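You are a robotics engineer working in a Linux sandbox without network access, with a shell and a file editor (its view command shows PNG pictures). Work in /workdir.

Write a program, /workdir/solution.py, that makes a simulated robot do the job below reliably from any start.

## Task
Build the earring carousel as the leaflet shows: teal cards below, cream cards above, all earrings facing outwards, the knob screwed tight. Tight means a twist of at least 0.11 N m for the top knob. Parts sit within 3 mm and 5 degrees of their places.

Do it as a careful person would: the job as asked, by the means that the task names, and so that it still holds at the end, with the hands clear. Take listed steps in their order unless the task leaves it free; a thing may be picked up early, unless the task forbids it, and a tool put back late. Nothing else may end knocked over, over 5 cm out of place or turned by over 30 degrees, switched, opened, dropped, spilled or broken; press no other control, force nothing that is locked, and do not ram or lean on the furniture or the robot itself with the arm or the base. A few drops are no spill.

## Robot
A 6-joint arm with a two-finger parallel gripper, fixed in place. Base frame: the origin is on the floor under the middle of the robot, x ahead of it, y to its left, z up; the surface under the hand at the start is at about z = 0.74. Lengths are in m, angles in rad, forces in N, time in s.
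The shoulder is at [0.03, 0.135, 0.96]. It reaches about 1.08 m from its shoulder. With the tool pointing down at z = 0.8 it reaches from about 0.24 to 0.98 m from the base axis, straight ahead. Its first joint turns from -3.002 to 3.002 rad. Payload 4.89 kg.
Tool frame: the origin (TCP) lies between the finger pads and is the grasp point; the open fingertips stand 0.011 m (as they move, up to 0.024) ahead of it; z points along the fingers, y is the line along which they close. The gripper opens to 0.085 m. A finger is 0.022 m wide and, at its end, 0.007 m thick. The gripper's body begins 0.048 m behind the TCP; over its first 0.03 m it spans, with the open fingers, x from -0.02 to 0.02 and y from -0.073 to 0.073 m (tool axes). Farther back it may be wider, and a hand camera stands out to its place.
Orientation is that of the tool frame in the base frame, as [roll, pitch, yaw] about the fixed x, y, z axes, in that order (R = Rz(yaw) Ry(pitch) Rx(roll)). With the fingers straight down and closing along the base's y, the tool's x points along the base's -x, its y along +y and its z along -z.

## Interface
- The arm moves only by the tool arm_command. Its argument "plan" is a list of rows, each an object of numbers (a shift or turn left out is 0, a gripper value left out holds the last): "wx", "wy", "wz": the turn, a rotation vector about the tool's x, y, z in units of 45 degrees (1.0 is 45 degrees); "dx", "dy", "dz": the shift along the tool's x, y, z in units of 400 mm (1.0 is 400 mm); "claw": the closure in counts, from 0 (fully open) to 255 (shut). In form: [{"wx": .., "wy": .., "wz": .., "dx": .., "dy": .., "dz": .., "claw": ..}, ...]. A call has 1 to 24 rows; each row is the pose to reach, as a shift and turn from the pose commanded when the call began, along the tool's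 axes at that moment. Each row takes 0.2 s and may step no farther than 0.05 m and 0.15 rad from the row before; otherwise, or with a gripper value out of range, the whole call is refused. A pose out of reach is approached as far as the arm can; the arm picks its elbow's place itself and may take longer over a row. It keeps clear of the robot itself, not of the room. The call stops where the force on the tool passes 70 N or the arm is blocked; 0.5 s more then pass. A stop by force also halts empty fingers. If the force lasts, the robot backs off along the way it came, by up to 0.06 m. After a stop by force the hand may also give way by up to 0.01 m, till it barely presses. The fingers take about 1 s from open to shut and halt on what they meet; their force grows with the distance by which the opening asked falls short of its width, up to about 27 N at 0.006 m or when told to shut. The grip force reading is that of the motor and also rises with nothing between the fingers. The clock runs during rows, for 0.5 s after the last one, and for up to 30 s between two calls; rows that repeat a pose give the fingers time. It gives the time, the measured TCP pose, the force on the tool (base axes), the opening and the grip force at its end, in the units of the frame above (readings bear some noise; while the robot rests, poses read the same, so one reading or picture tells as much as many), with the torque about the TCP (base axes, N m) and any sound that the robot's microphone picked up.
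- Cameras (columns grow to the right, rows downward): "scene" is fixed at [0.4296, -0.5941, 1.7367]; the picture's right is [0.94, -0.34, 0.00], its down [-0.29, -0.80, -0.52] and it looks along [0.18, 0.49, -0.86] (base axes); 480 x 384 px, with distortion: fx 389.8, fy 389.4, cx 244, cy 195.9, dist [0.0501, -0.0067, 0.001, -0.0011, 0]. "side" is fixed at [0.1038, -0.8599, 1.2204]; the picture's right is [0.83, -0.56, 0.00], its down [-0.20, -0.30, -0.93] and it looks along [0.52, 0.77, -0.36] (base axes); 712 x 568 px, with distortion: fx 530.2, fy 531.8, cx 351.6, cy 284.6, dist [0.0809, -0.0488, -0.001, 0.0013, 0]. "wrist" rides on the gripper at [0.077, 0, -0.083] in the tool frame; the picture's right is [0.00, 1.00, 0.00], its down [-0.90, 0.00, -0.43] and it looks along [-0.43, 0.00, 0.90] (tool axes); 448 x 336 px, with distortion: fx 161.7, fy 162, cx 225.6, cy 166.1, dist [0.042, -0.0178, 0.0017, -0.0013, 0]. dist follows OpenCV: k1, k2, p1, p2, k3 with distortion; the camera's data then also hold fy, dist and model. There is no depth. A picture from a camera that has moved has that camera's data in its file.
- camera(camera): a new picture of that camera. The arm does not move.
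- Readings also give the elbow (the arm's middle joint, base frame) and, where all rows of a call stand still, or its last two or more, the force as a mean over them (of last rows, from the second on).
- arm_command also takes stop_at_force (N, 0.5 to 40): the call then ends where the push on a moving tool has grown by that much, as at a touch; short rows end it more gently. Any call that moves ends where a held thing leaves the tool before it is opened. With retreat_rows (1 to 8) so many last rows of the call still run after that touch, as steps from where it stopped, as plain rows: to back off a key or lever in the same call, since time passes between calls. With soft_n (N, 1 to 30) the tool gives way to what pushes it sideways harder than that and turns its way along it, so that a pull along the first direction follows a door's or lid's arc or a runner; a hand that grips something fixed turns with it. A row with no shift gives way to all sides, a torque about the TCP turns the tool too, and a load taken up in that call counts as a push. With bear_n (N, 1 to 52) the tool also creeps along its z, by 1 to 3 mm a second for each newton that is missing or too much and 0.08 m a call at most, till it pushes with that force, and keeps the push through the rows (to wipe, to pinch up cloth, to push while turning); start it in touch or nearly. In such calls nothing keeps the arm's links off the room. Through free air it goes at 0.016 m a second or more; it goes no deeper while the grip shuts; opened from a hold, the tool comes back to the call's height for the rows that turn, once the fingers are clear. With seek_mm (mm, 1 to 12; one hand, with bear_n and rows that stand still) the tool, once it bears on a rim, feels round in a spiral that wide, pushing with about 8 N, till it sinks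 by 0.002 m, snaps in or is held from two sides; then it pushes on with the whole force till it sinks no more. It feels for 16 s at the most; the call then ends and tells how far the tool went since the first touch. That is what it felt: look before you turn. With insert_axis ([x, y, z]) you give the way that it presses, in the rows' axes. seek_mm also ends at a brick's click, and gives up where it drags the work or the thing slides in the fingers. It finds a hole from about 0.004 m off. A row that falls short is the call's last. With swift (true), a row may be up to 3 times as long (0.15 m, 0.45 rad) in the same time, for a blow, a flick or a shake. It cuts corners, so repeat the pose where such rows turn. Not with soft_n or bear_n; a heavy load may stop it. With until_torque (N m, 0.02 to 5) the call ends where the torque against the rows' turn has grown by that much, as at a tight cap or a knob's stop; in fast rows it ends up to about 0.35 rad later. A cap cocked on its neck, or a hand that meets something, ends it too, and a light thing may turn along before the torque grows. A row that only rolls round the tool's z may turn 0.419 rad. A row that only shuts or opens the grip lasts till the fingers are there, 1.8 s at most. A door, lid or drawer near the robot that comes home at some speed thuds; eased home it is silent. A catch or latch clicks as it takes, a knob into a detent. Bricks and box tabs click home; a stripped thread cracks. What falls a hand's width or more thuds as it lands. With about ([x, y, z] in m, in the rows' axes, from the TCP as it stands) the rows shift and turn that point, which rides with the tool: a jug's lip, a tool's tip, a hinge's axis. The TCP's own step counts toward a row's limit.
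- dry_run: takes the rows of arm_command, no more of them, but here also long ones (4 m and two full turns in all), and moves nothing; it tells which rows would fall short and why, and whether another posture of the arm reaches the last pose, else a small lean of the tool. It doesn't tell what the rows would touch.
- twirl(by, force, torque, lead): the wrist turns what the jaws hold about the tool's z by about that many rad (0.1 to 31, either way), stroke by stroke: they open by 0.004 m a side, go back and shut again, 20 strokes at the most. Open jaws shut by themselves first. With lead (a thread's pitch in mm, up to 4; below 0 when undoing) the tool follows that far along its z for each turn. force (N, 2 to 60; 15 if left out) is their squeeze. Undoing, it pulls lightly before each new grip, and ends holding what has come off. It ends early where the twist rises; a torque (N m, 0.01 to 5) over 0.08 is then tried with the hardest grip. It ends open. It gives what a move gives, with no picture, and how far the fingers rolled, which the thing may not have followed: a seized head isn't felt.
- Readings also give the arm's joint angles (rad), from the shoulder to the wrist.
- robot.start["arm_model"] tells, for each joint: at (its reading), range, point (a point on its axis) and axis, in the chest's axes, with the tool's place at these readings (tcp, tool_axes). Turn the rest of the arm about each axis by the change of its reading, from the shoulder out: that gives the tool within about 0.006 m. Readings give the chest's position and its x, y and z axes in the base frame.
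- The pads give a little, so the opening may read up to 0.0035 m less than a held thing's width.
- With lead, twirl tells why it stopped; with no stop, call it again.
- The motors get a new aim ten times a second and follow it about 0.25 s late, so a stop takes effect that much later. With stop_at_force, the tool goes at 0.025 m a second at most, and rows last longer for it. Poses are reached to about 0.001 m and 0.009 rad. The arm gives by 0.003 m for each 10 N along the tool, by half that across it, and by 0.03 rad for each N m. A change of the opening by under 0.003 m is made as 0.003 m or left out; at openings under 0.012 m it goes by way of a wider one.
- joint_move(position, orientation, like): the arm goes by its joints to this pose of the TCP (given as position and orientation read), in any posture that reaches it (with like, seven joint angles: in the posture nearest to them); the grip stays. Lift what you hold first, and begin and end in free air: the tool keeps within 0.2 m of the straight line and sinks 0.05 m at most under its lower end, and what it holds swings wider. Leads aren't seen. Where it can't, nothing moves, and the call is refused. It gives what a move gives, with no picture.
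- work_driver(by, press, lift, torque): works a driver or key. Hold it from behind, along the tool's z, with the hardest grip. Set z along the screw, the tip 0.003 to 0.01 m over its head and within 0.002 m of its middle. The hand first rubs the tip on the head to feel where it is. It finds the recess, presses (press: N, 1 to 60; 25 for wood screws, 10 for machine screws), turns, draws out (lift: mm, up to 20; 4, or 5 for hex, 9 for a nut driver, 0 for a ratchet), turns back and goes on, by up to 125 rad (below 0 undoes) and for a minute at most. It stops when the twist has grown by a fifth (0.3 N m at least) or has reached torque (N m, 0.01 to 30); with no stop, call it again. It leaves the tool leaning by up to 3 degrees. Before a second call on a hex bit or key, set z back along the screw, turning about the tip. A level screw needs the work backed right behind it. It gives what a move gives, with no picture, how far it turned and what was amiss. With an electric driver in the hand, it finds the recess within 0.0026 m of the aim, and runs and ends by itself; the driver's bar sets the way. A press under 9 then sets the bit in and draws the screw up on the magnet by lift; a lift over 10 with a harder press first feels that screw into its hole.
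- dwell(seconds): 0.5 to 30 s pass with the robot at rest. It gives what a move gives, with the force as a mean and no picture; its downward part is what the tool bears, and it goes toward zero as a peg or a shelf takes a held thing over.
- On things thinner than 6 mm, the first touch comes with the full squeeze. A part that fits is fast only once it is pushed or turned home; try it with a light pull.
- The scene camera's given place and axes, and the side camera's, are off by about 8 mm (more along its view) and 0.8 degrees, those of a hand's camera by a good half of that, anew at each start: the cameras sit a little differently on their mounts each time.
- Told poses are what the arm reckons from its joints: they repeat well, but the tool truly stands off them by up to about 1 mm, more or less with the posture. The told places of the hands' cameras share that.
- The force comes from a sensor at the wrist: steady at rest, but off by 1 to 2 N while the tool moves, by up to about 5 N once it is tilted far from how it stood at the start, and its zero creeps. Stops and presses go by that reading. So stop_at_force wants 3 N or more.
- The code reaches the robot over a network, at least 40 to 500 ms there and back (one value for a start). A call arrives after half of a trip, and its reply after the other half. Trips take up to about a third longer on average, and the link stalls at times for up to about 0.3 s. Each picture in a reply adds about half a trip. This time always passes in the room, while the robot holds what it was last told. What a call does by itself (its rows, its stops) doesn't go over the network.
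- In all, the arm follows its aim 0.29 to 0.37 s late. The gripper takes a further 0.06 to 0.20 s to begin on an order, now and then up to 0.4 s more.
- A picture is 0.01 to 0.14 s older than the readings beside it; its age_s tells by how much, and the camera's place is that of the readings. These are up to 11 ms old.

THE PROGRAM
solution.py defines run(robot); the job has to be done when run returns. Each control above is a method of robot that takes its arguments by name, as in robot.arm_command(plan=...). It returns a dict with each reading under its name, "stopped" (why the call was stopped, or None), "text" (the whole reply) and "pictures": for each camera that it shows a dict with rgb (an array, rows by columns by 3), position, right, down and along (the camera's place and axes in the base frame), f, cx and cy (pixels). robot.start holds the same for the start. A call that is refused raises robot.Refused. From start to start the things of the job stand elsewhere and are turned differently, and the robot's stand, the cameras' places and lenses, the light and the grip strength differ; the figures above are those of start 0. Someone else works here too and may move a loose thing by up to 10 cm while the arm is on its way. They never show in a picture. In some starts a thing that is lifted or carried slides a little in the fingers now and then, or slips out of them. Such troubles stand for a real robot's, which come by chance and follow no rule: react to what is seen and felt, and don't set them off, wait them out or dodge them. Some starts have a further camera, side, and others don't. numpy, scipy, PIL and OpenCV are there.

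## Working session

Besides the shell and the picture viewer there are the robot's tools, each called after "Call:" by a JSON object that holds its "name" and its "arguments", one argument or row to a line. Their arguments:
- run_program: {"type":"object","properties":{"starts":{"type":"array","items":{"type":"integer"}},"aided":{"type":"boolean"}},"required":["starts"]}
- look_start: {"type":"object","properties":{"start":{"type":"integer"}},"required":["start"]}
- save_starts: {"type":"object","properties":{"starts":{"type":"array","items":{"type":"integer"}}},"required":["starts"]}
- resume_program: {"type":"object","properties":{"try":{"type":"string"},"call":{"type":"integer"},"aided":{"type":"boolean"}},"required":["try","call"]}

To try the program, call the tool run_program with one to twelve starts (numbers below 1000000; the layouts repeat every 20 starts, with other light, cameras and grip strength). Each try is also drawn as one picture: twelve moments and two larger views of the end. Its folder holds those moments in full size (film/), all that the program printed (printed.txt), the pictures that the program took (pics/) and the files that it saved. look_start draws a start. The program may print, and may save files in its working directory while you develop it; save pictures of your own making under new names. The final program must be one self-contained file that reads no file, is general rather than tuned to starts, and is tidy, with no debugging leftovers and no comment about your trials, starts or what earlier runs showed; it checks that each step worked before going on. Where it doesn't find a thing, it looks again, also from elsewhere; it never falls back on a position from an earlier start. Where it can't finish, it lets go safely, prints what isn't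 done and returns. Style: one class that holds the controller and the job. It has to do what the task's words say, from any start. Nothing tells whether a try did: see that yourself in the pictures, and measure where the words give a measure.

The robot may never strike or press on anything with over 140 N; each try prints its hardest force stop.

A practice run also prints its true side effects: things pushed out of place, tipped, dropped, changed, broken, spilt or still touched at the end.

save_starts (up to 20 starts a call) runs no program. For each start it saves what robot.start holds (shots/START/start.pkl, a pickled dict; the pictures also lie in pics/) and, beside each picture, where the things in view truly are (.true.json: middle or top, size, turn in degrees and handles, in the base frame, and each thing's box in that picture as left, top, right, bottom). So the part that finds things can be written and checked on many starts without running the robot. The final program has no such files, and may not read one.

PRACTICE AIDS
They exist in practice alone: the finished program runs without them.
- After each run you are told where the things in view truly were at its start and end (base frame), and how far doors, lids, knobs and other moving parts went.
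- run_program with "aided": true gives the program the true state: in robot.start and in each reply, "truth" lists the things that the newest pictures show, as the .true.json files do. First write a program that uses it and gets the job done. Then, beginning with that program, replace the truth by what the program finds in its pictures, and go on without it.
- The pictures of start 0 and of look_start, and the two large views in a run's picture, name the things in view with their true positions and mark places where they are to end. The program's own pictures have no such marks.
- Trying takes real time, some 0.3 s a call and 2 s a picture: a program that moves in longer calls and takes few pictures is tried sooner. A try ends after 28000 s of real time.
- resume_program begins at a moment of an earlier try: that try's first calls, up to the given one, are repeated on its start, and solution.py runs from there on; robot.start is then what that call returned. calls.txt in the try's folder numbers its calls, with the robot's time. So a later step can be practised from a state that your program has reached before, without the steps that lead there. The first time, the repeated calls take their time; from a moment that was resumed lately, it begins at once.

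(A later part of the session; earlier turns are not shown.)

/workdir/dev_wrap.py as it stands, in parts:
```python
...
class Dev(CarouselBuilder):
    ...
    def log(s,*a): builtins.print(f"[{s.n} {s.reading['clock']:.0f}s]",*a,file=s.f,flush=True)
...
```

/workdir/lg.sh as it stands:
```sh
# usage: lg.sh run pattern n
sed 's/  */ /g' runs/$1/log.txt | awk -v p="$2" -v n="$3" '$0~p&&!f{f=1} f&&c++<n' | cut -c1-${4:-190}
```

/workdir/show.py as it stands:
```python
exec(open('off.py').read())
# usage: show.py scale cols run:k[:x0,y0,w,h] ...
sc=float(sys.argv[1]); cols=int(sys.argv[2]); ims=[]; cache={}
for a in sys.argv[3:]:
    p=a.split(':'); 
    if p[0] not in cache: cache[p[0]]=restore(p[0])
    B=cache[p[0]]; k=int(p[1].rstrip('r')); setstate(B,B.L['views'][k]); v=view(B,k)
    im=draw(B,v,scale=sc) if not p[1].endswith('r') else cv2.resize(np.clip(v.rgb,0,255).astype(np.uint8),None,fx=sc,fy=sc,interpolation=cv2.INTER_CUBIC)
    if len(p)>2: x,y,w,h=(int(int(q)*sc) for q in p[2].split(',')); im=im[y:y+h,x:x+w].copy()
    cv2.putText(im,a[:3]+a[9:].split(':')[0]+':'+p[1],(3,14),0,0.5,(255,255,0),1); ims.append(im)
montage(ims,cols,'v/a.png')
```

```bash
cd /workdir; cat > ls.sh <<'E'
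# usage: ls.sh run  - story of a run
sed 's/  */ /g' runs/$1/log.txt | grep -E "${2:-STEP|INJECT|PRINT|LOCATED|PICK|let go|DRAG|LOST|Error|real}" | cut -c1-${3:-135}
E
sh ls.sh 033_start16
```

```text
[0 0s] STEP 0 finding the parts
[45 149s] STEP 1 the ring
[45 149s] PICK ring tilt 48 gyaw 0.0 roll 0.4 span 0.57 gaps [20. 20. 20. 20. 20. 9.7 20. ]
[54 163s] INJECT ring row 19 of 24
[56 171s] PRINT Setback at the ring: the arm stopped in row 0: the held thing left the tool.
[60 177s] LOST ['ring'] v 25
[62 182s] LOCATED ring at [562.4 135.5 4.2] lean 0 x_up 0.00 top 0 base None err [-0.6 0.5 -1.1] yaw 0.0 tilt 0
[62 182s] PICK ring tilt 40 gyaw -67.5 roll -0.7 span 0.27 gaps [20. 18. 20. 20. 20. 9.2 20. ]
[70 198s] PRINT Setback at the ring: the arm stopped in row 6: the held thing left the tool; the commanded pose is now the measured one
[74 204s] LOST ['ring'] v 29
[76 209s] LOCATED ring at [560.9 137.2 4.2] lean 0 x_up 0.00 top 0 base None err [-0.1 0.2 -1.1] yaw 0.0 tilt 0
[76 209s] PICK ring tilt 40 gyaw -90.0 roll -1.0 span 0.28 gaps [20. 13. 20. 20. 20. 9.2 20. ]
[80 218s] LOST ['large tier'] v 32
[80 218s] PRINT Setback at the ring: the large tier is not where it was.
[86 232s] LOCATED large tier at [634. 279.1 20. ] lean 0 x_up 0.00 top 0 base None err [ 0. 0.1 -0.3] yaw -0.1 tilt 0
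[86 232s] PICK ring tilt 48 gyaw -67.5 roll -1.7 span 0.33 gaps [20. 20. 20. 20. 20. 8.9 20. ]
[100 268s] let go at 0.1 F [2.8, 2.4, 3.1]
[104 275s] STEP 2 the large tier
[104 275s] PICK large tier tilt 48 gyaw 90.0 roll -0.7 span 0.39 gaps [20. 20. 20. 20. 20. 20. 20.]
[113 290s] INJECT large tier row 10 of 16
[115 296s] PRINT Setback at the large tier: the arm stopped in row 0: the held thing left the tool.
[119 306s] LOST ['large tier'] v 43
[121 312s] LOCATED large tier at [698.3 52.2 30.5] lean 8 x_up 0.10 top 87 base None err [0.3 0.2 0.2] yaw 0.1 tilt 8
[121 312s] PICK large tier tilt 38 gyaw 45.0 roll 1.7 span 0.56 gaps [20. 20. 20. 20. 20. 20. 20.]
[128 333s] let go at 0.2 F [0.0, -0.4, 0.5]
[134 348s] LOCATED large tier at [580. 178.9 20. ] lean 0 x_up 0.00 top 0 base None err [-0. -0.1 -0.3] yaw 0.1 tilt 0
[134 348s] PICK large tier tilt 48 gyaw 112.5 roll -1.4 span 0.33 gaps [20. 20. 20. 20. 20. 20. 20.]
[148 385s] let go at 0.1 F [1.2, 2.8, 1.9]
[152 394s] STEP 7 the spacer
[152 394s] PICK spacer tilt 40 gyaw 67.5 roll -0.8 span 0.65 gaps [20. 20. 20. 20. 20. 20. 20.]
[161 408s] INJECT spacer row 9 of 20
[163 414s] PRINT Setback at the spacer: the arm stopped in row 0: the held thing left the tool.
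[167 419s] LOST ['spacer'] v 55
[169 424s] LOCATED spacer at [781. 168.8 26.7] lean 0 x_up 0.00 top 0 base None err [-0. -0.2 -0.6] yaw 0.0 tilt 0
[169 424s] PICK spacer tilt 40 gyaw 112.5 roll -0.7 span 0.5 gaps [20. 20. 20. 20. 20. 20. 20.]
[183 456s] let go at -0.7 F [4.7, 0.9, -0.5]
[187 462s] STEP 8 the small tier
[187 462s] PICK small tier tilt 0 gyaw 22.5 roll -0.7 span 0.61 gaps [20. 20. 20. 20. 20. 20. 20.]
[195 475s] PRINT Setback at the small tier: the arm stopped in row 6: the held thing left the tool; the commanded pose is now the measu
[199 482s] LOST ['small tier'] v 64
[201 488s] LOCATED small tier at [ 723.8 -249.4 35. ] lean 0 x_up 0.00 top 0 base None err [-0.2 -0.4 -0.3] yaw -0.5 tilt 0
[201 488s] PICK small tier tilt 0 gyaw 22.5 roll -0.7 span 0.6 gaps [20. 20. 20. 20. 20. 20. 20.]
[210 505s] INJECT small tier row 8 of 13
[212 511s] PRINT Setback at the small tier: the arm stopped in row 0: the held thing left the tool.
[216 518s] LOST ['small tier'] v 69
[218 527s] LOCATED small tier at [ 699.7 -156.8 63.1] lean 37 x_up 0.47 top -89 base None err [-0.3 0.2 -0.3] yaw -12.8 tilt 37
[218 527s] PICK small tier tilt 20 gyaw 22.5 roll -2.0 span 0.62 gaps [20. 20. 20. 20. 20. 20. 20.]
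[225 551s] let go at 0.9 F [-1.0, -0.7, 0.8]
[231 564s] LOCATED small tier at [ 540.2 -261.6 35. ] lean 0 x_up 0.00 top 0 base None err [ 0.2 -0.6 -0.3] yaw 0.1 tilt 0
[231 564s] PICK small tier tilt 0 gyaw 22.5 roll -1.9 span 0.44 gaps [20. 20. 20. 20. 20. 20. 20.]
[245 595s] let go at -0.1 F [-0.5, -0.2, 0.5]
[249 603s] STEP 9 the knob
[249 603s] PICK knob tilt 0 gyaw 67.5 roll -1.9 span 0.6 gaps [20. 20. 20. 20. 20. 12. 20.]
[258 616s] INJECT knob row 7 of 15
[260 622s] PRINT Setback at the knob: the arm stopped in row 0: the held thing left the tool.
[264 628s] LOST ['knob'] v 81
[266 632s] LOCATED knob at [ 703.7 -293.4 8.2] lean 0 x_up 0.00 top 0 base None err [-0.3 -0.4 -1.1] yaw 0.0 tilt 0
[266 632s] PICK knob tilt 0 gyaw -22.5 roll -1.7 span 0.6 gaps [20. 20. 20. 20. 20. 11.2 20. ]
[291 830s] PRINT The carousel is built.
[291 830s] real 1439 cpu 188 pics 89
```

```bash
cd /workdir && sh lg.sh 033_start1 'STEP 8' 14 170;  sh lg.sh 033_start5 'STEP 9' 24 150; sh lg.sh 033_start3 'STEP 9' 30 150 | grep -v -e hold -e measure
```

```text
[145 372s] STEP 8 the small tier
[145 372s] PICK small tier tilt 0 gyaw 45.0 roll -1.8 span 0.56 gaps [20. 20. 20. 20. 20. 20. 20.]
[147 375s] measure small tier v [45] True 163/164 move [-0.6 -0.2 0. 0. 0. 0.1] err [-0.4 -0.2 0.1] yaw -0.5 tilt 0
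[149 377s] measure small tier v [45, 46] True 386/398 move [ 0.3 0. 0. 0. 0. -0.1] err [-0.2 -0.1 0.1] yaw -0.6 tilt 0
[154 385s] hold CHANGED 232 small tier v 47 242/254 move [-0.1 0.2 -0.5 -0. -0.6 -0. ] err [-0.6 0.6 0. ] yaw -0.6 tilt 0
[154 385s] picked w 0.0331 err [-0.6 0.6 0. ] yaw -0.6 tilt 0
[154 385s] ENTER roll -1.8 gaps [20. 20. 20. 20. 20. 20. 20.] held err [-0.6 0.6 0. ] yaw -0.6 tilt 0
[154 385s] INJECT small tier row 10 of 13
[155 385s] STOP [] row 0: the held thing left the tool [0.5218, -0.2022, 1.037] [0.2, 0.9, -0.2] 0.0 
[156 385s] SLIDE small tier world [ 90.8 -33.9 -230.4] tilt 0.0 -> 123.0 at [0.613, -0.236, 0.773] after 8.5 w 0.0
[156 392s] PRINT Setback at the small tier: the arm stopped in row 0: the held thing left the tool.
[160 399s] LOST ['small tier'] v 48
[160 399s] search small tier [48] 0.81 at [ 615.3 -235.4 27.1] lean 124 x_up -0.83 top -140 base None err [ 2.3 0.6 -5.8] yaw -14.0 tilt 123 cpu 2.6
[162 406s] search small tier [48, 49] 0.73 at [ 612.6 -236.4 33.5] lean 124 x_up -0.06 top -141 base None err [-0.4 -0.4 0.7] yaw -5.3 tilt 123 cpu 4.4
[135 331s] STEP 9 the knob
[135 331s] PICK knob tilt 0 gyaw -67.5 roll 0.4 span 0.71 gaps [20. 20. 20. 20. 20. 12. 20.]
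[137 335s] measure knob v [45] True 35/37 move [0.6 0.7 0. 0. 0. 0.2] err [-0.9 0.4 -0.3] yaw 0.0 tilt 0
[139 337s] measure knob v [45, 46] True 71/78 move [0.2 0.1 0. 0. 0. 0.8] err [-0.7 0.5 -0.3] yaw 0.0 tilt 0
[144 344s] hold kept 60 knob v 47 60/66 move [ 0. -0.3 0. -0. 0. 0.7] err [-0.2 0.9 -0.1] yaw 0.0 tilt 0
[144 344s] picked w 0.0259 err [-0.2 0.9 -0.1] yaw 0.0 tilt 0
[144 344s] ENTER roll 0.8 gaps [20. 14. 20. 20. 20. 20. 20.] held err [-0.2 0.9 -0.1] yaw 0.0 tilt 0
[144 344s] INJECT knob row 15 of 18
[145 344s] STOP [] row 0: the held thing left the tool [0.6303, -0.1003, 0.9876] [0.1, -0.4, 0.2] 0.0 
[146 344s] SLIDE knob world [-20.6 -19.5 -79.2] tilt 0.0 -> 12.0 at [0.61, -0.121, 0.89] after 8.8 w 0.0
[146 351s] PRINT Setback at the knob: the arm stopped in row 0: the held thing left the tool.
[150 356s] LOST ['knob'] v 48
[150 356s] search knob [48] 0.5 at [ 606.3 -127.2 143. ] lean 33 x_up -0.52 top 28 base None err [-3.7 -6.2 -7.3] yaw 0.0 tilt 12 cpu 1.3
[152 362s] search knob [48, 49] 0.21 at [ 608.1 -122.3 149.8] lean 73 x_up -0.96 top 95 base None err [-1.9 -1.3 -0.5] yaw 0.0 tilt 12 cpu 1.6
[154 367s] search knob [48, 49, 50] 0.0 at [ 630.5 -100.8 8.2] lean 0 x_up 0.00 top 0 base None err [ 20.5 20.2 -142.1] yaw 0.0 tilt 12 cpu 3.1
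[156 374s] search knob [48, 49, 50, 51] 0.32 at [ 609.5 -122. 147.6] lean 177 x_up -0.02 top -129 base None err [-0.5 -1. -2.7] yaw 0.0 tilt 12 cpu 3.
[174 410s] search knob [48, 49, 50, 51, 52, 53, 54, 55, 56, 57, 58, 59, 60] 0.29 at [ 610.4 -121.7 147.2] lean 177 x_up -0.01 top -96 base None err [ 
[176 430s] search knob [48, 49, 50, 51, 52, 53, 54, 55, 56, 57, 58, 59, 60, 61] 0.27 at [ 608.3 -122.7 151.8] lean 144 x_up 0.20 top 50 base None err 
[178 447s] search knob [48, 49, 50, 51, 52, 53, 54, 55, 56, 57, 58, 59, 60, 61, 62] 0.4 at [ 611.8 -121.1 148.1] lean 10 x_up -0.03 top 163 base None 
[181 467s] search knob [48, 49, 50, 51, 52, 53, 54, 55, 56, 57, 58, 59, 60, 61, 62, 63] 0.25 at [ 609.8 -121.8 150. ] lean 30 x_up 0.30 top -168 base 
[198 518s] search knob [48, 49, 50, 51, 52, 53, 54, 55, 56, 57, 58, 59, 60, 61, 62, 63, 64, 65, 66, 67, 68, 69, 70, 71] 0.23 at [ 611.6 -120.4 148.8] 
[201 551s] search knob [48, 49, 50, 51, 52, 53, 54, 55, 56, 57, 58, 59, 60, 61, 62, 63, 64, 65, 66, 67, 68, 69, 70, 71, 72] 0.44 at [ 609.9 -121.3 148
[203 577s] search knob [48, 49, 50, 51, 52, 53, 54, 55, 56, 57, 58, 59, 60, 61, 62, 63, 64, 65, 66, 67, 68, 69, 70, 71, 72, 73] 0.32 at [ 607.9 -122.6
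[205 607s] search knob [48, 49, 50, 51, 52, 53, 54, 55, 56, 57, 58, 59, 60, 61, 62, 63, 64, 65, 66, 67, 68, 69, 70, 71, 72, 73, 74] 0.33 at [ 608.8 -1
[165 404s] STEP 9 the knob
[165 404s] PICK knob tilt 0 gyaw -22.5 roll -0.5 span 0.5 gaps [20. 20. 20. 20. 20. 12. 20.]
[174 418s] picked w 0.0256 err [ 0.6 -0.1 0.1] yaw 0.0 tilt 0
[174 418s] ENTER roll 0.2 gaps [20. 14.9 20. 20. 20. 20. 20. ] held err [ 0.6 -0.1 0.1] yaw 0.0 tilt 0
[174 418s] INJECT knob row 1 of 16
[175 418s] STOP [] row 0: the held thing left the tool [0.5404, -0.2868, 0.8567] [0.6, 0.0, 0.5] 0.0 
[176 418s] SLIDE knob world [ 14.7 -79.8 -83.6] tilt 0.0 -> 86.0 at [0.555, -0.367, 0.753] after 6.0 w 0.0
[176 422s] PRINT Setback at the knob: the arm stopped in row 0: the held thing left the tool.
[180 428s] LOST ['knob'] v 54
[180 428s] search knob [54] 0.82 at [ 554.9 -366.5 12.4] lean 90 x_up -1.00 top -54 base None err [-0.1 0.5 -0.2] yaw 0.0 tilt 86 cpu 1.3
[182 435s] search knob [54, 55] 0.77 at [ 554.5 -366.3 12.5] lean 130 x_up 0.68 top 13 base None err [-0.5 0.7 -0.1] yaw 0.0 tilt 86 cpu 2.4
[182 435s] LOCATED knob at [ 554.5 -366.3 12.5] lean 50 x_up 0.68 top -167 base None err [-0.5 0.7 -0.1] yaw 0.0 tilt 86
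[182 435s] PICK knob tilt 45 gyaw 27.8 roll -1.3 span 0.41 gaps [20. 20. 20. 20. 20. 7.1 20. ]
[188 450s] PRINT Setback at the knob: the fingers did not close on the knob.
[192 456s] search knob [56] 0.86 at [ 558.1 -366.7 10.2] lean 156 x_up 0.30 top 79 base None err [ 3.1 0.3 -2.4] yaw 0.0 tilt 86 cpu 1.5
[194 461s] search knob [56, 57] 0.67 at [ 556.1 -367.1 12. ] lean 174 x_up 0.09 top 78 base None err [ 1.1 -0.1 -0.6] yaw 0.0 tilt 86 cpu 2.3
[196 468s] search knob [56, 57, 58] 0.86 at [ 554.7 -366. 13.7] lean 94 x_up 0.67 top -38 base None err [-0.3 1. 1.1] yaw 0.0 tilt 86 cpu 3.2
[196 468s] LOCATED knob at [ 554.7 -366. 13.7] lean 94 x_up 0.67 top -38 base None err [-0.3 1. 1.1] yaw 0.0 tilt 86
[196 468s] PICK knob tilt -45 gyaw 132.2 roll -0.1 span 0.72 gaps [20. 20. 20. 20. 20. 10.2 20. ]
[201 483s] picked w 0.0259 err [0.3 0.8 1.9] yaw 0.0 tilt 86
[202 483s] SLIDE knob world [-0.2 0.2 -0.8] tilt 86.0 -> 8.0 at [0.499, -0.341, 0.773] after 6.8 w 0.0259
[202 488s] STOP [4] row 8: the force on the tool changed by a [0.5002, -0.3256, 0.7643] [-0.1, 1.5, 0.4] 0.0259 
[203 490s] let go at 8.1 F [-0.1, 1.5, 0.4]
[207 496s] search knob [59] 0.8 at [ 498.8 -343.2 8.2] lean 0 x_up 0.00 top 0 base None err [-0.2 -0.2 -0.4] yaw 0.0 tilt 0 cpu 1.4
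[209 502s] search knob [59, 60] 0.88 at [ 498.3 -342.8 8.2] lean 0 x_up 0.00 top 0 base None err [-0.7 0.2 -0.4] yaw 0.0 tilt 0 cpu 2.2
[209 502s] LOCATED knob at [ 498.3 -342.8 8.2] lean 0 x_up 0.00 top 0 base None err [-0.7 0.2 -0.4] yaw 0.0 tilt 0
[209 502s] PICK knob tilt 0 gyaw -112.5 roll 1.7 span 0.44 gaps [20. 20. 20. 20. 20. 11.2 20. ]
```

```bash
cd /workdir && for s in 16 15 12 3 5 1; do echo "-- $s"; sed 's/  */ /g' runs/033_start$s/log.txt | grep -E -A3 'INJECT|left the tool \[|left the to' | grep -E 'SLIDE|STOP' | cut -c1-150; done; ls runs/033_start16; grep -rl "dropped" runs/*/*.txt | head
```

```text
-- 16
[55 163s] STOP [] row 0: the held thing left the tool [0.6844, -0.0468, 0.9854] [4.6, -1.4, -2.3] 0.0 
[56 163s] SLIDE ring world [-130.5 181.4 -219.2] tilt 0.0 -> 0.0 at [0.563, 0.135, 0.745] after 9.6 w 0.0
[69 196s] STOP [] row 6: the held thing left the tool; the [0.5571, 0.1323, 0.8053] [2.7, -1.4, -3.3] 0.0 
[70 196s] SLIDE ring world [ -0.9 1.5 -39.6] tilt 0.0 -> 0.0 at [0.561, 0.137, 0.745] after 1.9 w 0.0
[114 290s] STOP [] row 0: the held thing left the tool [0.6944, -0.0233, 1.0143] [3.2, -0.2, -2.0] 0.0 
[115 290s] SLIDE large tier world [ -1.8 69. -225.7] tilt 0.0 -> 8.0 at [0.698, 0.052, 0.77] after 8.2 w 0.0
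[162 408s] STOP [] row 0: the held thing left the tool [0.7772, 0.0974, 0.9616] [0.4, -0.1, -1.8] 0.0 
[163 408s] SLIDE spacer world [ 0.7 63.7 -167.3] tilt 0.0 -> 0.0 at [0.781, 0.169, 0.767] after 7.8 w 0.0
[194 473s] STOP [] row 6: the held thing left the tool; the [0.7252, -0.2532, 0.8486] [-0.1, -0.9, -0.7] 0.0 
[195 473s] SLIDE small tier world [ -2.1 4.1 -40.5] tilt 0.0 -> 0.0 at [0.724, -0.249, 0.775] after 2.0 w 0.0
[211 505s] STOP [] row 0: the held thing left the tool [0.6979, -0.06, 1.0432] [0.3, -1.4, -0.1] 0.0 
[212 505s] SLIDE small tier world [ 1.6 -97.4 -207.4] tilt 0.0 -> 37.0 at [0.7, -0.157, 0.803] after 7.9 w 0.0
[259 616s] STOP [] row 0: the held thing left the tool [0.7004, -0.1409, 0.95] [-0.2, -0.9, 0.2] 0.0 
[260 616s] SLIDE knob world [ 3.3 -153.3 -181.7] tilt 0.0 -> 0.0 at [0.704, -0.293, 0.749] after 7.3 w 0.0
-- 15
[36 116s] STOP [] row 0: the held thing left the tool [0.6407, -0.0136, 0.9201] [0.0, -0.8, -0.2] 0.0 
[37 116s] SLIDE ring world [ 21.3 32.8 -154.1] tilt 0.0 -> 0.0 at [0.67, 0.015, 0.745] after 7.4 w 0.0
[71 191s] STOP [] row 0: the held thing left the tool [0.5505, 0.0037, 1.0199] [-0.2, 0.8, 1.1] 0.0 
[72 191s] SLIDE large tier world [ -14.8 19.2 -232.4] tilt 0.0 -> 8.0 at [0.536, 0.014, 0.769] after 8.7 w 0.0
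[119 319s] STOP [] row 0: the held thing left the tool [0.6075, -0.0668, 1.0237] [-0.8, -1.0, 0.1] 0.0 
[120 319s] SLIDE spacer world [ -0.7 0.9 -162.1] tilt 0.0 -> 0.0 at [0.614, -0.073, 0.834] after 10.4 w 0.0
[160 412s] STOP [] row 0: the held thing left the tool [0.6134, -0.0729, 1.0377] [0.9, -0.1, -0.1] 0.0 
[161 412s] SLIDE small tier world [ -13.4 -263.1 -228.6] tilt 0.0 -> 0.0 at [0.599, -0.336, 0.775] after 9.3 w 0.0
-- 12
[54 145s] STOP [] row 0: the held thing left the tool [0.6456, -0.0372, 1.016] [-2.6, 3.8, 2.2] 0.0 
[55 145s] SLIDE large tier world [ -40.2 67. -223.8] tilt 0.0 -> 11.0 at [0.612, 0.027, 0.773] after 7.9 w 0.0
[102 260s] STOP [] row 0: the held thing left the tool [0.6464, 0.3816, 0.8747] [-1.9, 3.9, 1.8] 0.0 
[103 260s] SLIDE spacer world [ -1.8 92.2 -79.7] tilt 0.0 -> 0.0 at [0.65, 0.468, 0.767] after 6.1 w 0.0
[142 343s] STOP [] row 0: the held thing left the tool [0.4622, -0.1934, 0.8911] [0.0, 0.3, -0.5] 0.0 
[143 343s] SLIDE small tier world [-39.2 -38.5 -82.5] tilt 0.0 -> 0.0 at [0.423, -0.232, 0.775] after 6.0 w 0.0
-- 3
[39 122s] STOP [] row 0: the held thing left the tool [0.5228, -0.0055, 0.9585] [-0.3, -1.9, 1.1] 0.0 
[74 190s] STOP [] row 0: the held thing left the tool [0.6273, 0.1136, 0.9945] [-0.3, 1.4, -1.7] 0.0 
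[75 190s] SLIDE large tier world [ 0.2 7.6 -205.4] tilt 0.0 -> 8.0 at [0.628, 0.113, 0.77] after 7.3 w 0.0
[140 343s] STOP [] row 0: the held thing left the tool [0.6275, -0.0015, 1.037] [-0.1, -0.1, 0.2] 0.0 
[141 343s] SLIDE small tier world [ 0.2 0.5 -107.2] tilt 0.0 -> 0.0 at [0.628, -0.001, 0.896] after 9.1 w 0.0
[175 418s] STOP [] row 0: the held thing left the tool [0.5404, -0.2868, 0.8567] [0.6, 0.0, 0.5] 0.0 
[176 418s] SLIDE knob world [ 14.7 -79.8 -83.6] tilt 0.0 -> 86.0 at [0.555, -0.367, 0.753] after 6.0 w 0.0
-- 5
[36 108s] STOP [] row 0: the held thing left the tool [0.8644, 0.0152, 0.8806] [2.5, 2.7, 0.9] 0.0 
[37 108s] SLIDE ring world [ 61.2 21.4 -114. ] tilt 0.0 -> 0.0 at [0.932, 0.042, 0.745] after 7.3 w 0.0
[71 178s] STOP [] row 0: the held thing left the tool [0.5605, 0.0486, 0.8987] [3.2, 2.4, 0.7] 0.0 
[72 178s] SLIDE large tier world [ 9.3 62.5 -119.5] tilt 0.0 -> 0.0 at [0.573, 0.119, 0.76] after 7.0 w 0.0
[126 298s] STOP [] row 0: the held thing left the tool [0.6312, -0.1012, 1.0363] [0.2, -0.4, 0.9] 0.0 
[127 298s] SLIDE small tier world [ 0.1 0.4 -107.2] tilt 0.0 -> 0.0 at [0.632, -0.101, 0.896] after 8.9 w 0.0
[145 344s] STOP [] row 0: the held thing left the tool [0.6303, -0.1003, 0.9876] [0.1, -0.4, 0.2] 0.0 
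[146 344s] SLIDE knob world [-20.6 -19.5 -79.2] tilt 0.0 -> 12.0 at [0.61, -0.121, 0.89] after 8.8 w 0.0
-- 1
[37 119s] STOP [] row 0: the held thing left the tool [0.4033, 0.0262, 0.9096] [0.3, 2.0, 1.2] 0.0 
[38 119s] SLIDE ring world [ 70.4 102.7 -142.4] tilt 0.0 -> 180.0 at [0.475, 0.121, 0.745] after 7.5 w 0.0
[72 190s] STOP [] row 0: the held thing left the tool [0.525, -0.19, 1.0153] [-0.2, 1.9, 1.6] 0.0 
[73 190s] SLIDE large tier world [ 35.1 77. -223.4] tilt 0.0 -> 10.0 at [0.559, -0.12, 0.773] after 9.1 w 0.0
[120 316s] STOP [] row 0: the held thing left the tool [0.5919, 0.0298, 0.9002] [0.8, -1.2, -3.0] 0.0 
[121 316s] SLIDE spacer world [ 1.5 77.3 -105.8] tilt 0.0 -> 0.0 at [0.597, 0.115, 0.767] after 6.7 w 0.0
[155 385s] STOP [] row 0: the held thing left the tool [0.5218, -0.2022, 1.037] [0.2, 0.9, -0.2] 0.0 
[156 385s] SLIDE small tier world [ 90.8 -33.9 -230.4] tilt 0.0 -> 123.0 at [0.613, -0.236, 0.773] after 8.5 w 0.0
calls.txt
film
film.png
log.pkl
log.txt
pics
printed.txt
solution.py
```

```bash
cd /workdir && python3 show.py 3 3 033_start5:49:150,80,160,130 033_start5:50:150,80,160,130 033_start5:62:150,80,160,130 033_start3:55:150,80,160,130 033_start3:58:150,80,160,130 033_start1:49:130,60,190,160
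```

```text
(no output)
```

View /workdir/v/a.png

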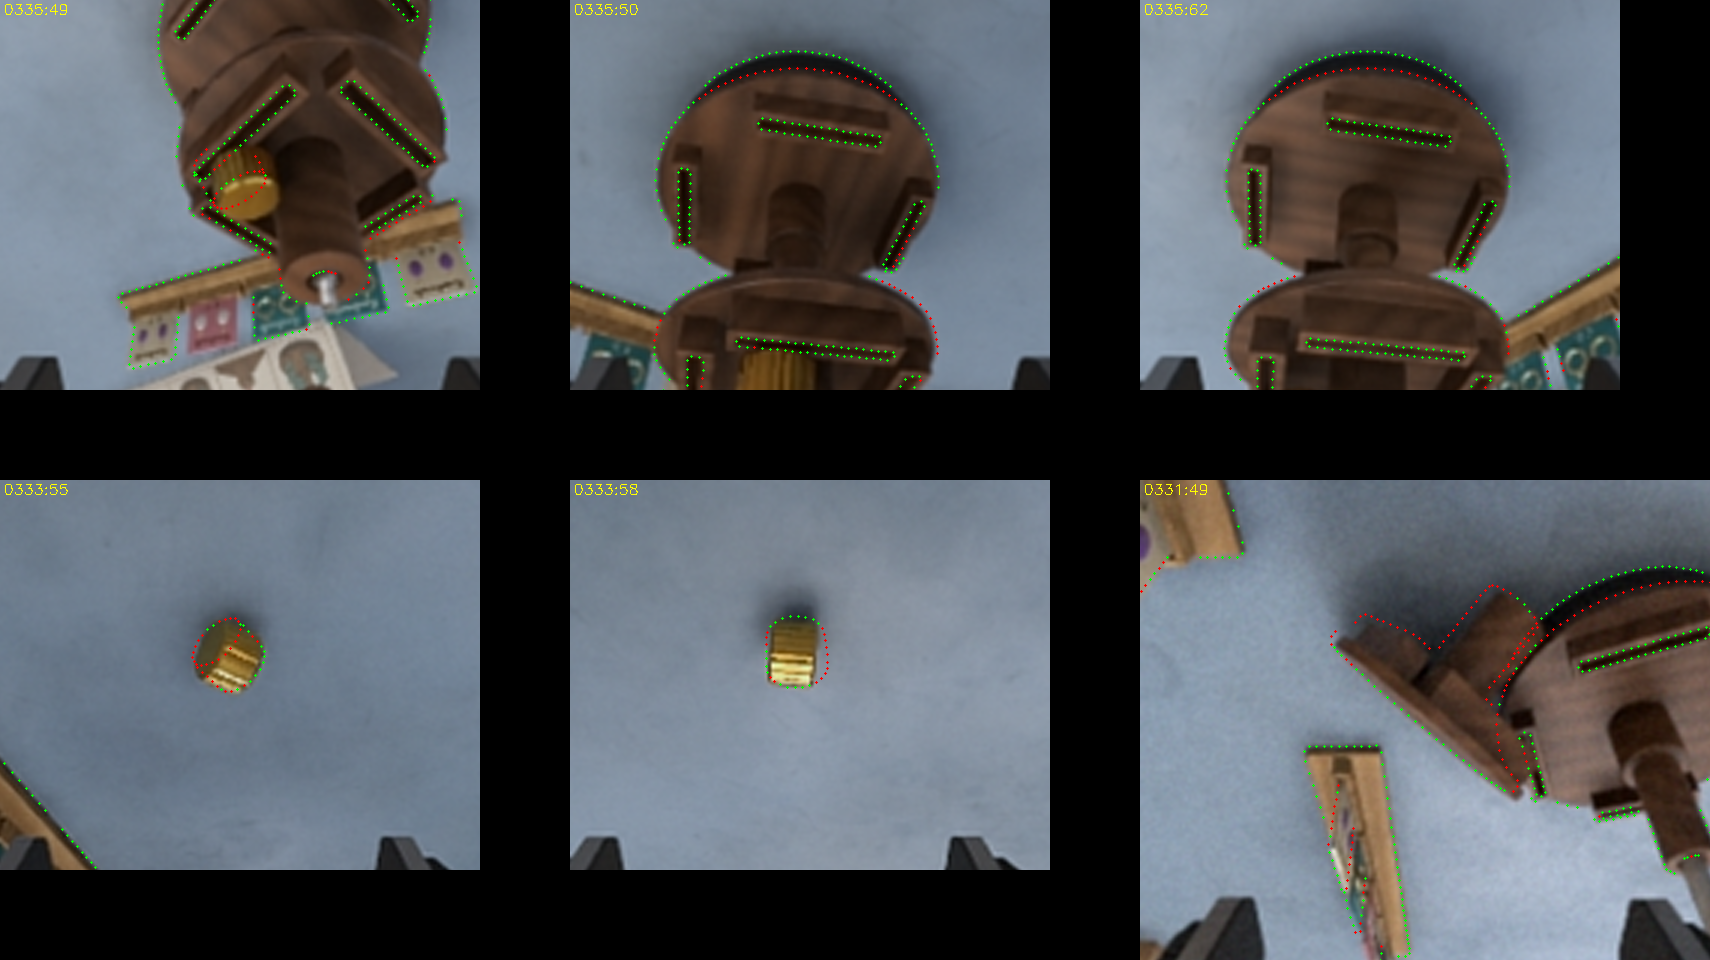

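```bash
cd /workdir && wc -l src/*.py && cat src/c_arm.py
```

```text
   269 src/a_geom.py
   392 src/b_vision.py
   292 src/c_arm.py
   451 src/d_see.py
   472 src/e_job.py
  1876 total


# ------------------------------------------------------------------------------------------------ the robot and its job

UPPER_ARM, FOREARM, WRIST_ASIDE, WRIST_LINK, WRIST_TO_TCP = 0.425, 0.392, 0.127, 0.1, 0.242
LINK_RADIUS = 0.05
ROLL_LIMIT = 2.9
CAMERA_MOUNT = shift(0.077, 0, -0.083) @ turn(y=-25.5 * DEG) @ turn(z=QUARTER)
TABLE_HEIGHT = 0.74
TALLEST = 0.34
PEDESTAL = np.array([0.19, 0.19, 0.8])
ROWS_PER_CALL = 24
ROW_TURN = 0.125
ROW_UNITS = np.array([0.4, 0.4, 0.4, np.pi / 4, np.pi / 4, np.pi / 4])
ROOM = 20 * MM
HOVER = 40 * MM
SPARE = 18 * MM
TILTS = np.array([0, 15, -15, 30, -30, 40, -40, 48]) * DEG
WIDE_TILTS = np.array([0, 25, -25, 45, -45, 60, -60, 70, -70]) * DEG
YAWS = np.arange(16) * np.pi / 8
ATTEMPTS = 8
PRESS_DEPTH = 3 * MM
OVERHANG, RUN_UP = 24 * MM, 55 * MM
TIGHT = 0.16
# How far a pose may be off along and about its axes: on the table, a card in its slot, and between the pads.
LOOSE = np.array([10 * MM, 10 * MM, 0, 0, 0, 5 * DEG])
SLACK = np.array([0.3 * MM, 1 * MM, 0.5 * MM, 0.5 * DEG, 1 * DEG, 0.5 * DEG])
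SLIDE = np.array([0.3 * MM, 0.3 * MM, 3 * MM, 0, 0.5 * DEG, 5 * DEG])
# Where to try next, in mm, when a part lands on a rim.
ROUND_OFFSETS = [(0, 0)] * 2 + [(r * np.cos(a), r * np.sin(a)) for r in (1.3, 2.6) for a in np.arange(0, 6, 1.05) + r]
CARD_OFFSETS = sorted(product((0, -1.9, 1.9), 1.5 * np.arange(-3, 4)), key=lambda at: np.hypot(1.3 * at[0], at[1]))


class CarouselBuilder:
    """Controls the arm, keeps track of the things on the table and builds the carousel."""

    def __init__(self, robot):
        self.robot = robot
        self.reading = robot.start
        self.shoulder = np.add(robot.start["chest position"], robot.start["arm_model"]["point"][0])
        self.aim = self.tool()
        self.opening = FULL_OPENING
        self.mount = CAMERA_MOUNT
        self.gains = white_balance(pinhole(robot.start["pictures"]["wrist"]))
        self.last_view = None
        self.table = TABLE_HEIGHT
        self.things = []
        self.missed = []
        self.edge, self.edge_length = shift(-1, 0, TABLE_HEIGHT) @ turn(z=np.pi), 0.0
        self.free_table = np.zeros(MAP_SIZE, bool)
        self.clutter_gap = np.zeros(MAP_SIZE)
        self.clutter_top = np.full(MAP_SIZE, TABLE_HEIGHT + TALLEST)
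        self.held = None
        self.in_hand = None

    # -------------------------------------------------------------------------------------------- the arm

    def tool(self):
        """The measured pose of the tool."""
        rotation = Rotation.from_euler("xyz", self.reading["orientation"]).as_rotvec()
        return shift(*self.reading["position"]) @ turn(*rotation)

    def wrist(self, pose):
        """The wrist at a tool pose: its place from the shoulder, the arm's swing, its link's way and its roll."""
        place = pose[:3, 3] - WRIST_TO_TCP * pose[:3, 2] - self.shoulder
        swing = np.arctan2(place[1], place[0]) - np.arcsin(min(WRIST_ASIDE / np.hypot(*place[:2]), 1))
        link = np.cross(pose[:3, 2], turn(z=swing)[:3, 1])
        return place, swing, link, np.arctan2(link @ pose[:3, 1], -link @ pose[:3, 0])

    def links(self, pose):
        """The arm at a tool pose: points along its links, its stretch and its wrist's roll. None if out of reach."""
        wrist, swing, link, roll = self.wrist(pose)
        ahead, left, up = turn(z=swing)[:3, :3].T
        bend = wrist - WRIST_LINK * unit(link)
        end = bend - WRIST_ASIDE * left
        span = np.linalg.norm(end)
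        if not (np.hypot(*wrist[:2]) > 0.27 and np.linalg.norm(link) > 0.24 and -2.5 < swing < 1.7 and 0.2 < span < 0.806
                and all(apart(pose, other, 3) > 0.05 or pose[:3, 2] @ other[:3, 2] < 0.9 for other in self.missed)):
            return None
        rise = np.arctan2(end[2], end @ ahead) + np.arccos((UPPER_ARM ** 2 + span ** 2 - FOREARM ** 2)
                                                           / (2 * UPPER_ARM * span))
        elbow = UPPER_ARM * (np.cos(rise) * ahead + np.sin(rise) * up)
        forearm = end - elbow
        nod = np.arctan2(forearm @ ahead, forearm[2]) % (2 * np.pi) + np.arctan2(link[2], link @ ahead)
        # Swung to the left and leaning back, the upper arm would meet the robot's body.
        if not -1.0 < nod < 4.68 or (swing > 0.5 and rise > QUARTER + 0.15):
            return None
        bones = [(0.135 * left, elbow + 0.135 * left), (elbow, end), (end - 0.03 * left, bend),
                 (bend - 0.03 * unit(link), wrist), (wrist - 0.03 * pose[:3, 2], wrist + 0.04 * pose[:3, 2])]
        bones = [np.linspace(a, b, int(np.linalg.norm(b - a) / 0.02) + 2) + self.shoulder for a, b in bones]
        hand = apply(pose, [np.zeros(3), CAMERA_MOUNT[:3, 3]])
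        if min(cdist(hand, np.vstack(bones[:2])).min(), cdist(hand[:, :2], [self.shoulder[:2]]).min() - 0.03) < 0.14:
            return None
        return SimpleNamespace(points=np.vstack(bones), span=span, roll=roll)

    def can_reach(self, pose):
        posture = self.links(pose)
        return posture is not None and abs(posture.roll) < ROLL_LIMIT

    def drive(self, poses, openings=None, retrace=True, **options):
        """Runs the tool through these poses, one a row. Returns whether it went all the way without a touch."""
        rows = [(pose, opening) for a, b, opening in zip([self.aim] + poses, poses, openings or [None] * len(poses))
                for pose in between(a, b, 48 * MM, 0.14)]
        for first in range(0, len(rows), ROWS_PER_CALL):
            batch, plan = [pose for pose, _ in rows[first:first + ROWS_PER_CALL]], []
            for pose, opening in rows[first:first + ROWS_PER_CALL]:
                plan.append(dict(zip(("dx", "dy", "dz", "wx", "wy", "wz"), (step_between(self.aim, pose) / ROW_UNITS).tolist())))
                if opening is not None:
                    self.opening, plan[-1]["claw"] = opening, round(255 * (1 - opening / FULL_OPENING))
            self.reading = self.robot.arm_command(plan=plan, **options)
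            stop = self.reading["stopped"]
            if stop and "as much as was asked" in stop:
                self.aim = nearest_on([self.aim] + batch, self.tool())
                return False
            if stop:
                self.aim = self.tool()
                raise RuntimeError(f"the arm {stop}")
            trail, self.aim = [self.aim] + batch, batch[-1]
            if self.held and not self.gripping(self.held):
                raise RuntimeError(f"the {self.held.name} has left the fingers")
            error = step_between(self.aim, self.tool())
            if np.linalg.norm(error[:3]) > 15 * MM or np.linalg.norm(error[3:]) > 4 * DEG:
                self.aim = self.tool()
                if retrace:
                    self.missed += [self.aim, batch[-1]]
                    self.drive(trail[np.argmin([separation(self.aim, pose) for pose in trail])::-1], retrace=False)
                raise RuntimeError("the arm did not get where it was sent")
            if not options and len(batch) > 3:
                # The commanded pose is only known by adding up the steps, so it is kept near the measured one.
                self.aim = self.aim @ nudge(error * np.where(np.abs(error) > [1.3 * MM] * 3 + [9e-3] * 3, 0.7, 0.2))
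        return True

    def gripping(self, thing):
        """Whether the fingers stand as far apart as they do on this thing."""
        return abs(self.reading["width"] - thing.model.width) < min(4 * MM, thing.model.width / 2)

    def glide(self, target, stride=20 * MM, **options):
        """Moves in a straight line. Returns whether it went all the way."""
        return self.drive(between(self.aim, target, stride, ROW_TURN), **options)

    def rise(self, height, stride=20 * MM):
        self.glide(self.within_reach(shift(z=height) @ self.aim), stride)

    def set_opening(self, opening):
        self.drive([self.aim] * 3, [opening] * 3)

    def within_reach(self, pose):
        """The pose, drawn towards the robot as far as it has to be."""
        inward = -unit(np.r_[pose[:2, 3] - self.shoulder[:2], 0])
        if np.hypot(*pose[:2, 3]) < 0.6:
            inward = -inward
        for distance in np.arange(0, 0.3, 4 * MM):
            if self.links(shift(*distance * inward) @ pose) is not None:
                return shift(*distance * inward) @ pose
        return pose

    def polar(self, pose):
        """A pose as distance and bearing from the first joint, height, yaw as the wrist counts it, and lean."""
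        x, y = pose[:2, 3] - self.shoulder[:2]
        axis = np.cross(pose[:3, 2], [0, 0, 1])
        lean = unit(axis) * np.arctan2(np.linalg.norm(axis), -pose[2, 2])
        _, swing, _, roll = self.wrist(pose)
        yaw = swing - roll + wrap(heading(turn(*-lean) @ pose @ DOWN) - swing + roll)
        return np.r_[np.hypot(x, y), np.arctan2(y, x), pose[2, 3], yaw, apply(turn(z=-yaw), lean)[:2]]

    def from_polar(self, point):
        distance, bearing, z, yaw, *lean = point
        x, y = self.shoulder[:2] + distance * np.array([np.cos(bearing), np.sin(bearing)])
        return shift(x, y, z) @ turn(z=yaw) @ turn(*lean) @ DOWN

    def along(self, corners, stride):
        """Poses along a path that is straight between polar corners, eased at both ends."""
        points = resample(corners, np.arange(len(corners)), np.linspace(0, len(corners) - 1, 4 * len(corners) + 20))
        fine = [self.within_reach(self.from_polar(point)) for point in points]
        steps = np.array([step_between(a, b) for a, b in zip(fine, fine[1:])])
        rows = np.r_[0, np.cumsum(np.maximum(np.linalg.norm(steps[:, :3], axis=1) / stride,
                                             np.linalg.norm(steps[:, 3:], axis=1) / ROW_TURN) + 1e-9)]
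        count = int(rows[-1]) + 3
        pace = np.cumsum(np.minimum(1, 0.4 * np.minimum(np.arange(1, count + 1), np.arange(count, 0, -1))))
        return [self.within_reach(self.from_polar(point)) for point in resample(points, rows, pace / pace[-1] * rows[-1])]

    def route(self, thing, start, end):
        """A level path for a thing between two points: over bare table, in easy reach and no farther back than need be."""
        room = np.minimum(self.room(thing), 1.05 - np.linalg.norm(MAP_POINTS - self.shoulder[:2], axis=-1))
        outward = self.edge[:2, 0]
        cost = (1 + 10 * np.maximum(1 - room / (thing.model.radius + 2.5 * ROOM), 0) ** 2
                + 15 * (MAP_POINTS @ outward < min(start[:2] @ outward, end[:2] @ outward) - ROOM))
        if thing is not self.held:
            cost += 200 * np.maximum(1 - room / thing.model.extent, 0)
        return cheapest_path(cost, start[:2], end[:2])

    def stations(self, origin, target):
        """Polar points of the way between two poses, before heights are chosen. A load keeps over bare table."""
        start, end = self.polar(origin), self.polar(target)
        turning = np.linalg.norm((end - start)[3:])
        for point in start, end:
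            # A hand that lies nearly level is only tipped on the spot.
            if np.hypot(*point[4:]) > 55 * DEG and turning > 0.3 and apart(origin, target) > MM:
                via = self.from_polar(point * [1, 1, 1, 1, 0.3, 0.3])
                return np.vstack([self.stations(origin, via), self.stations(via, target)])
        shares = np.linspace(0, 1, int(max(apart(origin, target) / 0.015, turning / 0.15)) + 3)
        points = resample([start, end], [0, 1], shares)
        if self.held and apart(origin, target) > 30 * MM:
            centre = apply(self.in_hand, self.held.model.centre)
            path = self.route(self.held, apply(origin, centre), apply(target, centre))
            lengths = lengths_along(path)
            points[:, 3:] = resample([start[3:], end[3:]], [0.1, 0.9], shares)
            for point, place in zip(points, resample(path, lengths, shares * lengths[-1])):
                x, y = place - self.from_polar(point)[:2, :3] @ centre - self.shoulder[:2]
                point[:2] = np.hypot(x, y), np.arctan2(y, x)
        return points

    def travel(self, target, opening=None):
        """Goes to the target, on the way no higher than it takes to keep clear."""
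        opening = self.opening if opening is None else opening
        widest, obstacles = max(self.opening, opening), self.obstacles(self.held)
        ends = [(pose, self.gaps(pose, widest, obstacles, loaded=True)) for pose in (self.aim, target)]
        points = self.stations(self.aim, target)
        for point in points[1:-1]:
            pose = self.from_polar(point)
            least = np.min([np.minimum(gaps - MM + 0.15 * apart(pose, end), 0.75 * ROOM) for end, gaps in ends], axis=0)
            for point[2] in np.arange(point[2], max(point[2] + MM, self.table + 0.5), 10 * MM):
                if np.all(self.gaps(self.within_reach(self.from_polar(point)), widest, obstacles, loaded=True) > least):
                    break
        heights = ndimage.maximum_filter1d(points[:, 2], 3)
        points[:, 2] = np.minimum(np.maximum.accumulate(heights), np.maximum.accumulate(heights[::-1])[::-1])
        corners = np.vstack([self.polar(self.aim), points, self.polar(target)])
        path = self.along(corners, (35 if self.held else 45) * MM) + [target]
        clear = np.argmax([pose[2, 3] > points[0, 2] - 10 * MM for pose in path])
        self.drive(path, [self.opening] * clear + [opening] * (len(path) - clear))

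    # -------------------------------------------------------------------------------------------- keeping clear

    def obstacles(self, but=None):
        points = [apply(thing.pose, thing.model.skin) for thing in self.things if thing is not but]
        return cKDTree(np.vstack(points + [np.zeros((1, 3))]))

    def table_top(self):
        """The cells of the map that lie on the table and under no clutter."""
        outward, sideways = np.moveaxis((MAP_POINTS - self.edge[:2, 3]) @ self.edge[:2, :2], -1, 0)
        return (self.clutter_gap > 0) & (outward < 0) & (np.abs(sideways) < self.edge_length / 2)

    def room(self, but=None):
        """For each cell of the map, how far it is to anything but bare table; below zero inside such a thing."""
        taken = np.zeros(MAP_SIZE, np.uint8)
        for thing in self.things:
            if thing is not but:
                cells = np.stack(cells_of(apply(thing.pose, thing.model.skin))[::-1], axis=-1)
                cv2.fillConvexPoly(taken, cv2.convexHull(cells.astype(np.int32)), 1)
        return depth_within((taken == 0) & self.table_top())

    def gaps(self, pose, opening, obstacles, loaded=False):
        """Margins at a pose: of reach, of fingers, hand, arm and load to the things, of all to furniture and clutter."""
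        posture, hand = self.links(pose), hand_shape(round(opening / MM))
        arm = posture.points if posture else apply(pose, [[0, 0, -WRIST_TO_TCP]])
        # Fingertips may come close to what a part stands on, so they count as a little higher than they are.
        fingers, body = apply(pose, hand.fingers) + [0, 0, 6 * MM], apply(pose, hand.body)
        load = body[:1]
        if loaded and self.held:
            load = apply(pose @ self.in_hand, self.held.model.skin[::3])
            load = np.vstack([load, load - [0, 0, self.held.model.sag]])

        def to_things(points, radius=0.0):
            return obstacles.query(points, distance_upper_bound=ROOM + radius)[0].min() - radius

        def to_furniture(points, radius=0.0):
            to_table = apply(inverse(self.edge), points)[:, ::2].max(axis=1)
            return np.minimum(to_table, (np.abs(points) - PEDESTAL).max(axis=1)).min() - radius

        def to_clutter(points, radius=0.0):
            cells = cells_of(points)
            return np.maximum(self.clutter_gap[cells], points[:, 2] - self.clutter_top[cells]).min() - radius

        whole = np.vstack([fingers, body, load])
        return np.minimum(ROOM, [1 if posture else -1,
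                                 to_things(fingers), to_things(body), to_things(arm, LINK_RADIUS), to_things(load),
                                 *(min(to(whole), to(arm, LINK_RADIUS)) for to in (to_furniture, to_clutter))])

    def effort(self, pose, opening, obstacles, leeway=0.0):
        """How awkward a pose is; infinite if it can't be taken. Clutter is mapped too large: leeway allows for it."""
        if not self.can_reach(pose):
            return np.inf
        gaps, posture = self.gaps(pose, opening, obstacles), self.links(pose)
        if min(gaps[:-1].min(), gaps[-1] + leeway) < 4 * MM:
            return np.inf
        return (2 * np.sum((1 - gaps / ROOM) ** 2) + 0.3 * max(abs(posture.roll) - 2, 0)
                + 10 * max(0.33 - posture.span, 0, posture.span - 0.77))

    def detour(self, pose):
        """A small cost for the way from where the hand is."""
        change = np.abs(self.polar(pose) - self.polar(self.aim))
        return 0.06 * change[3] + 0.3 * change[:3].sum()
```

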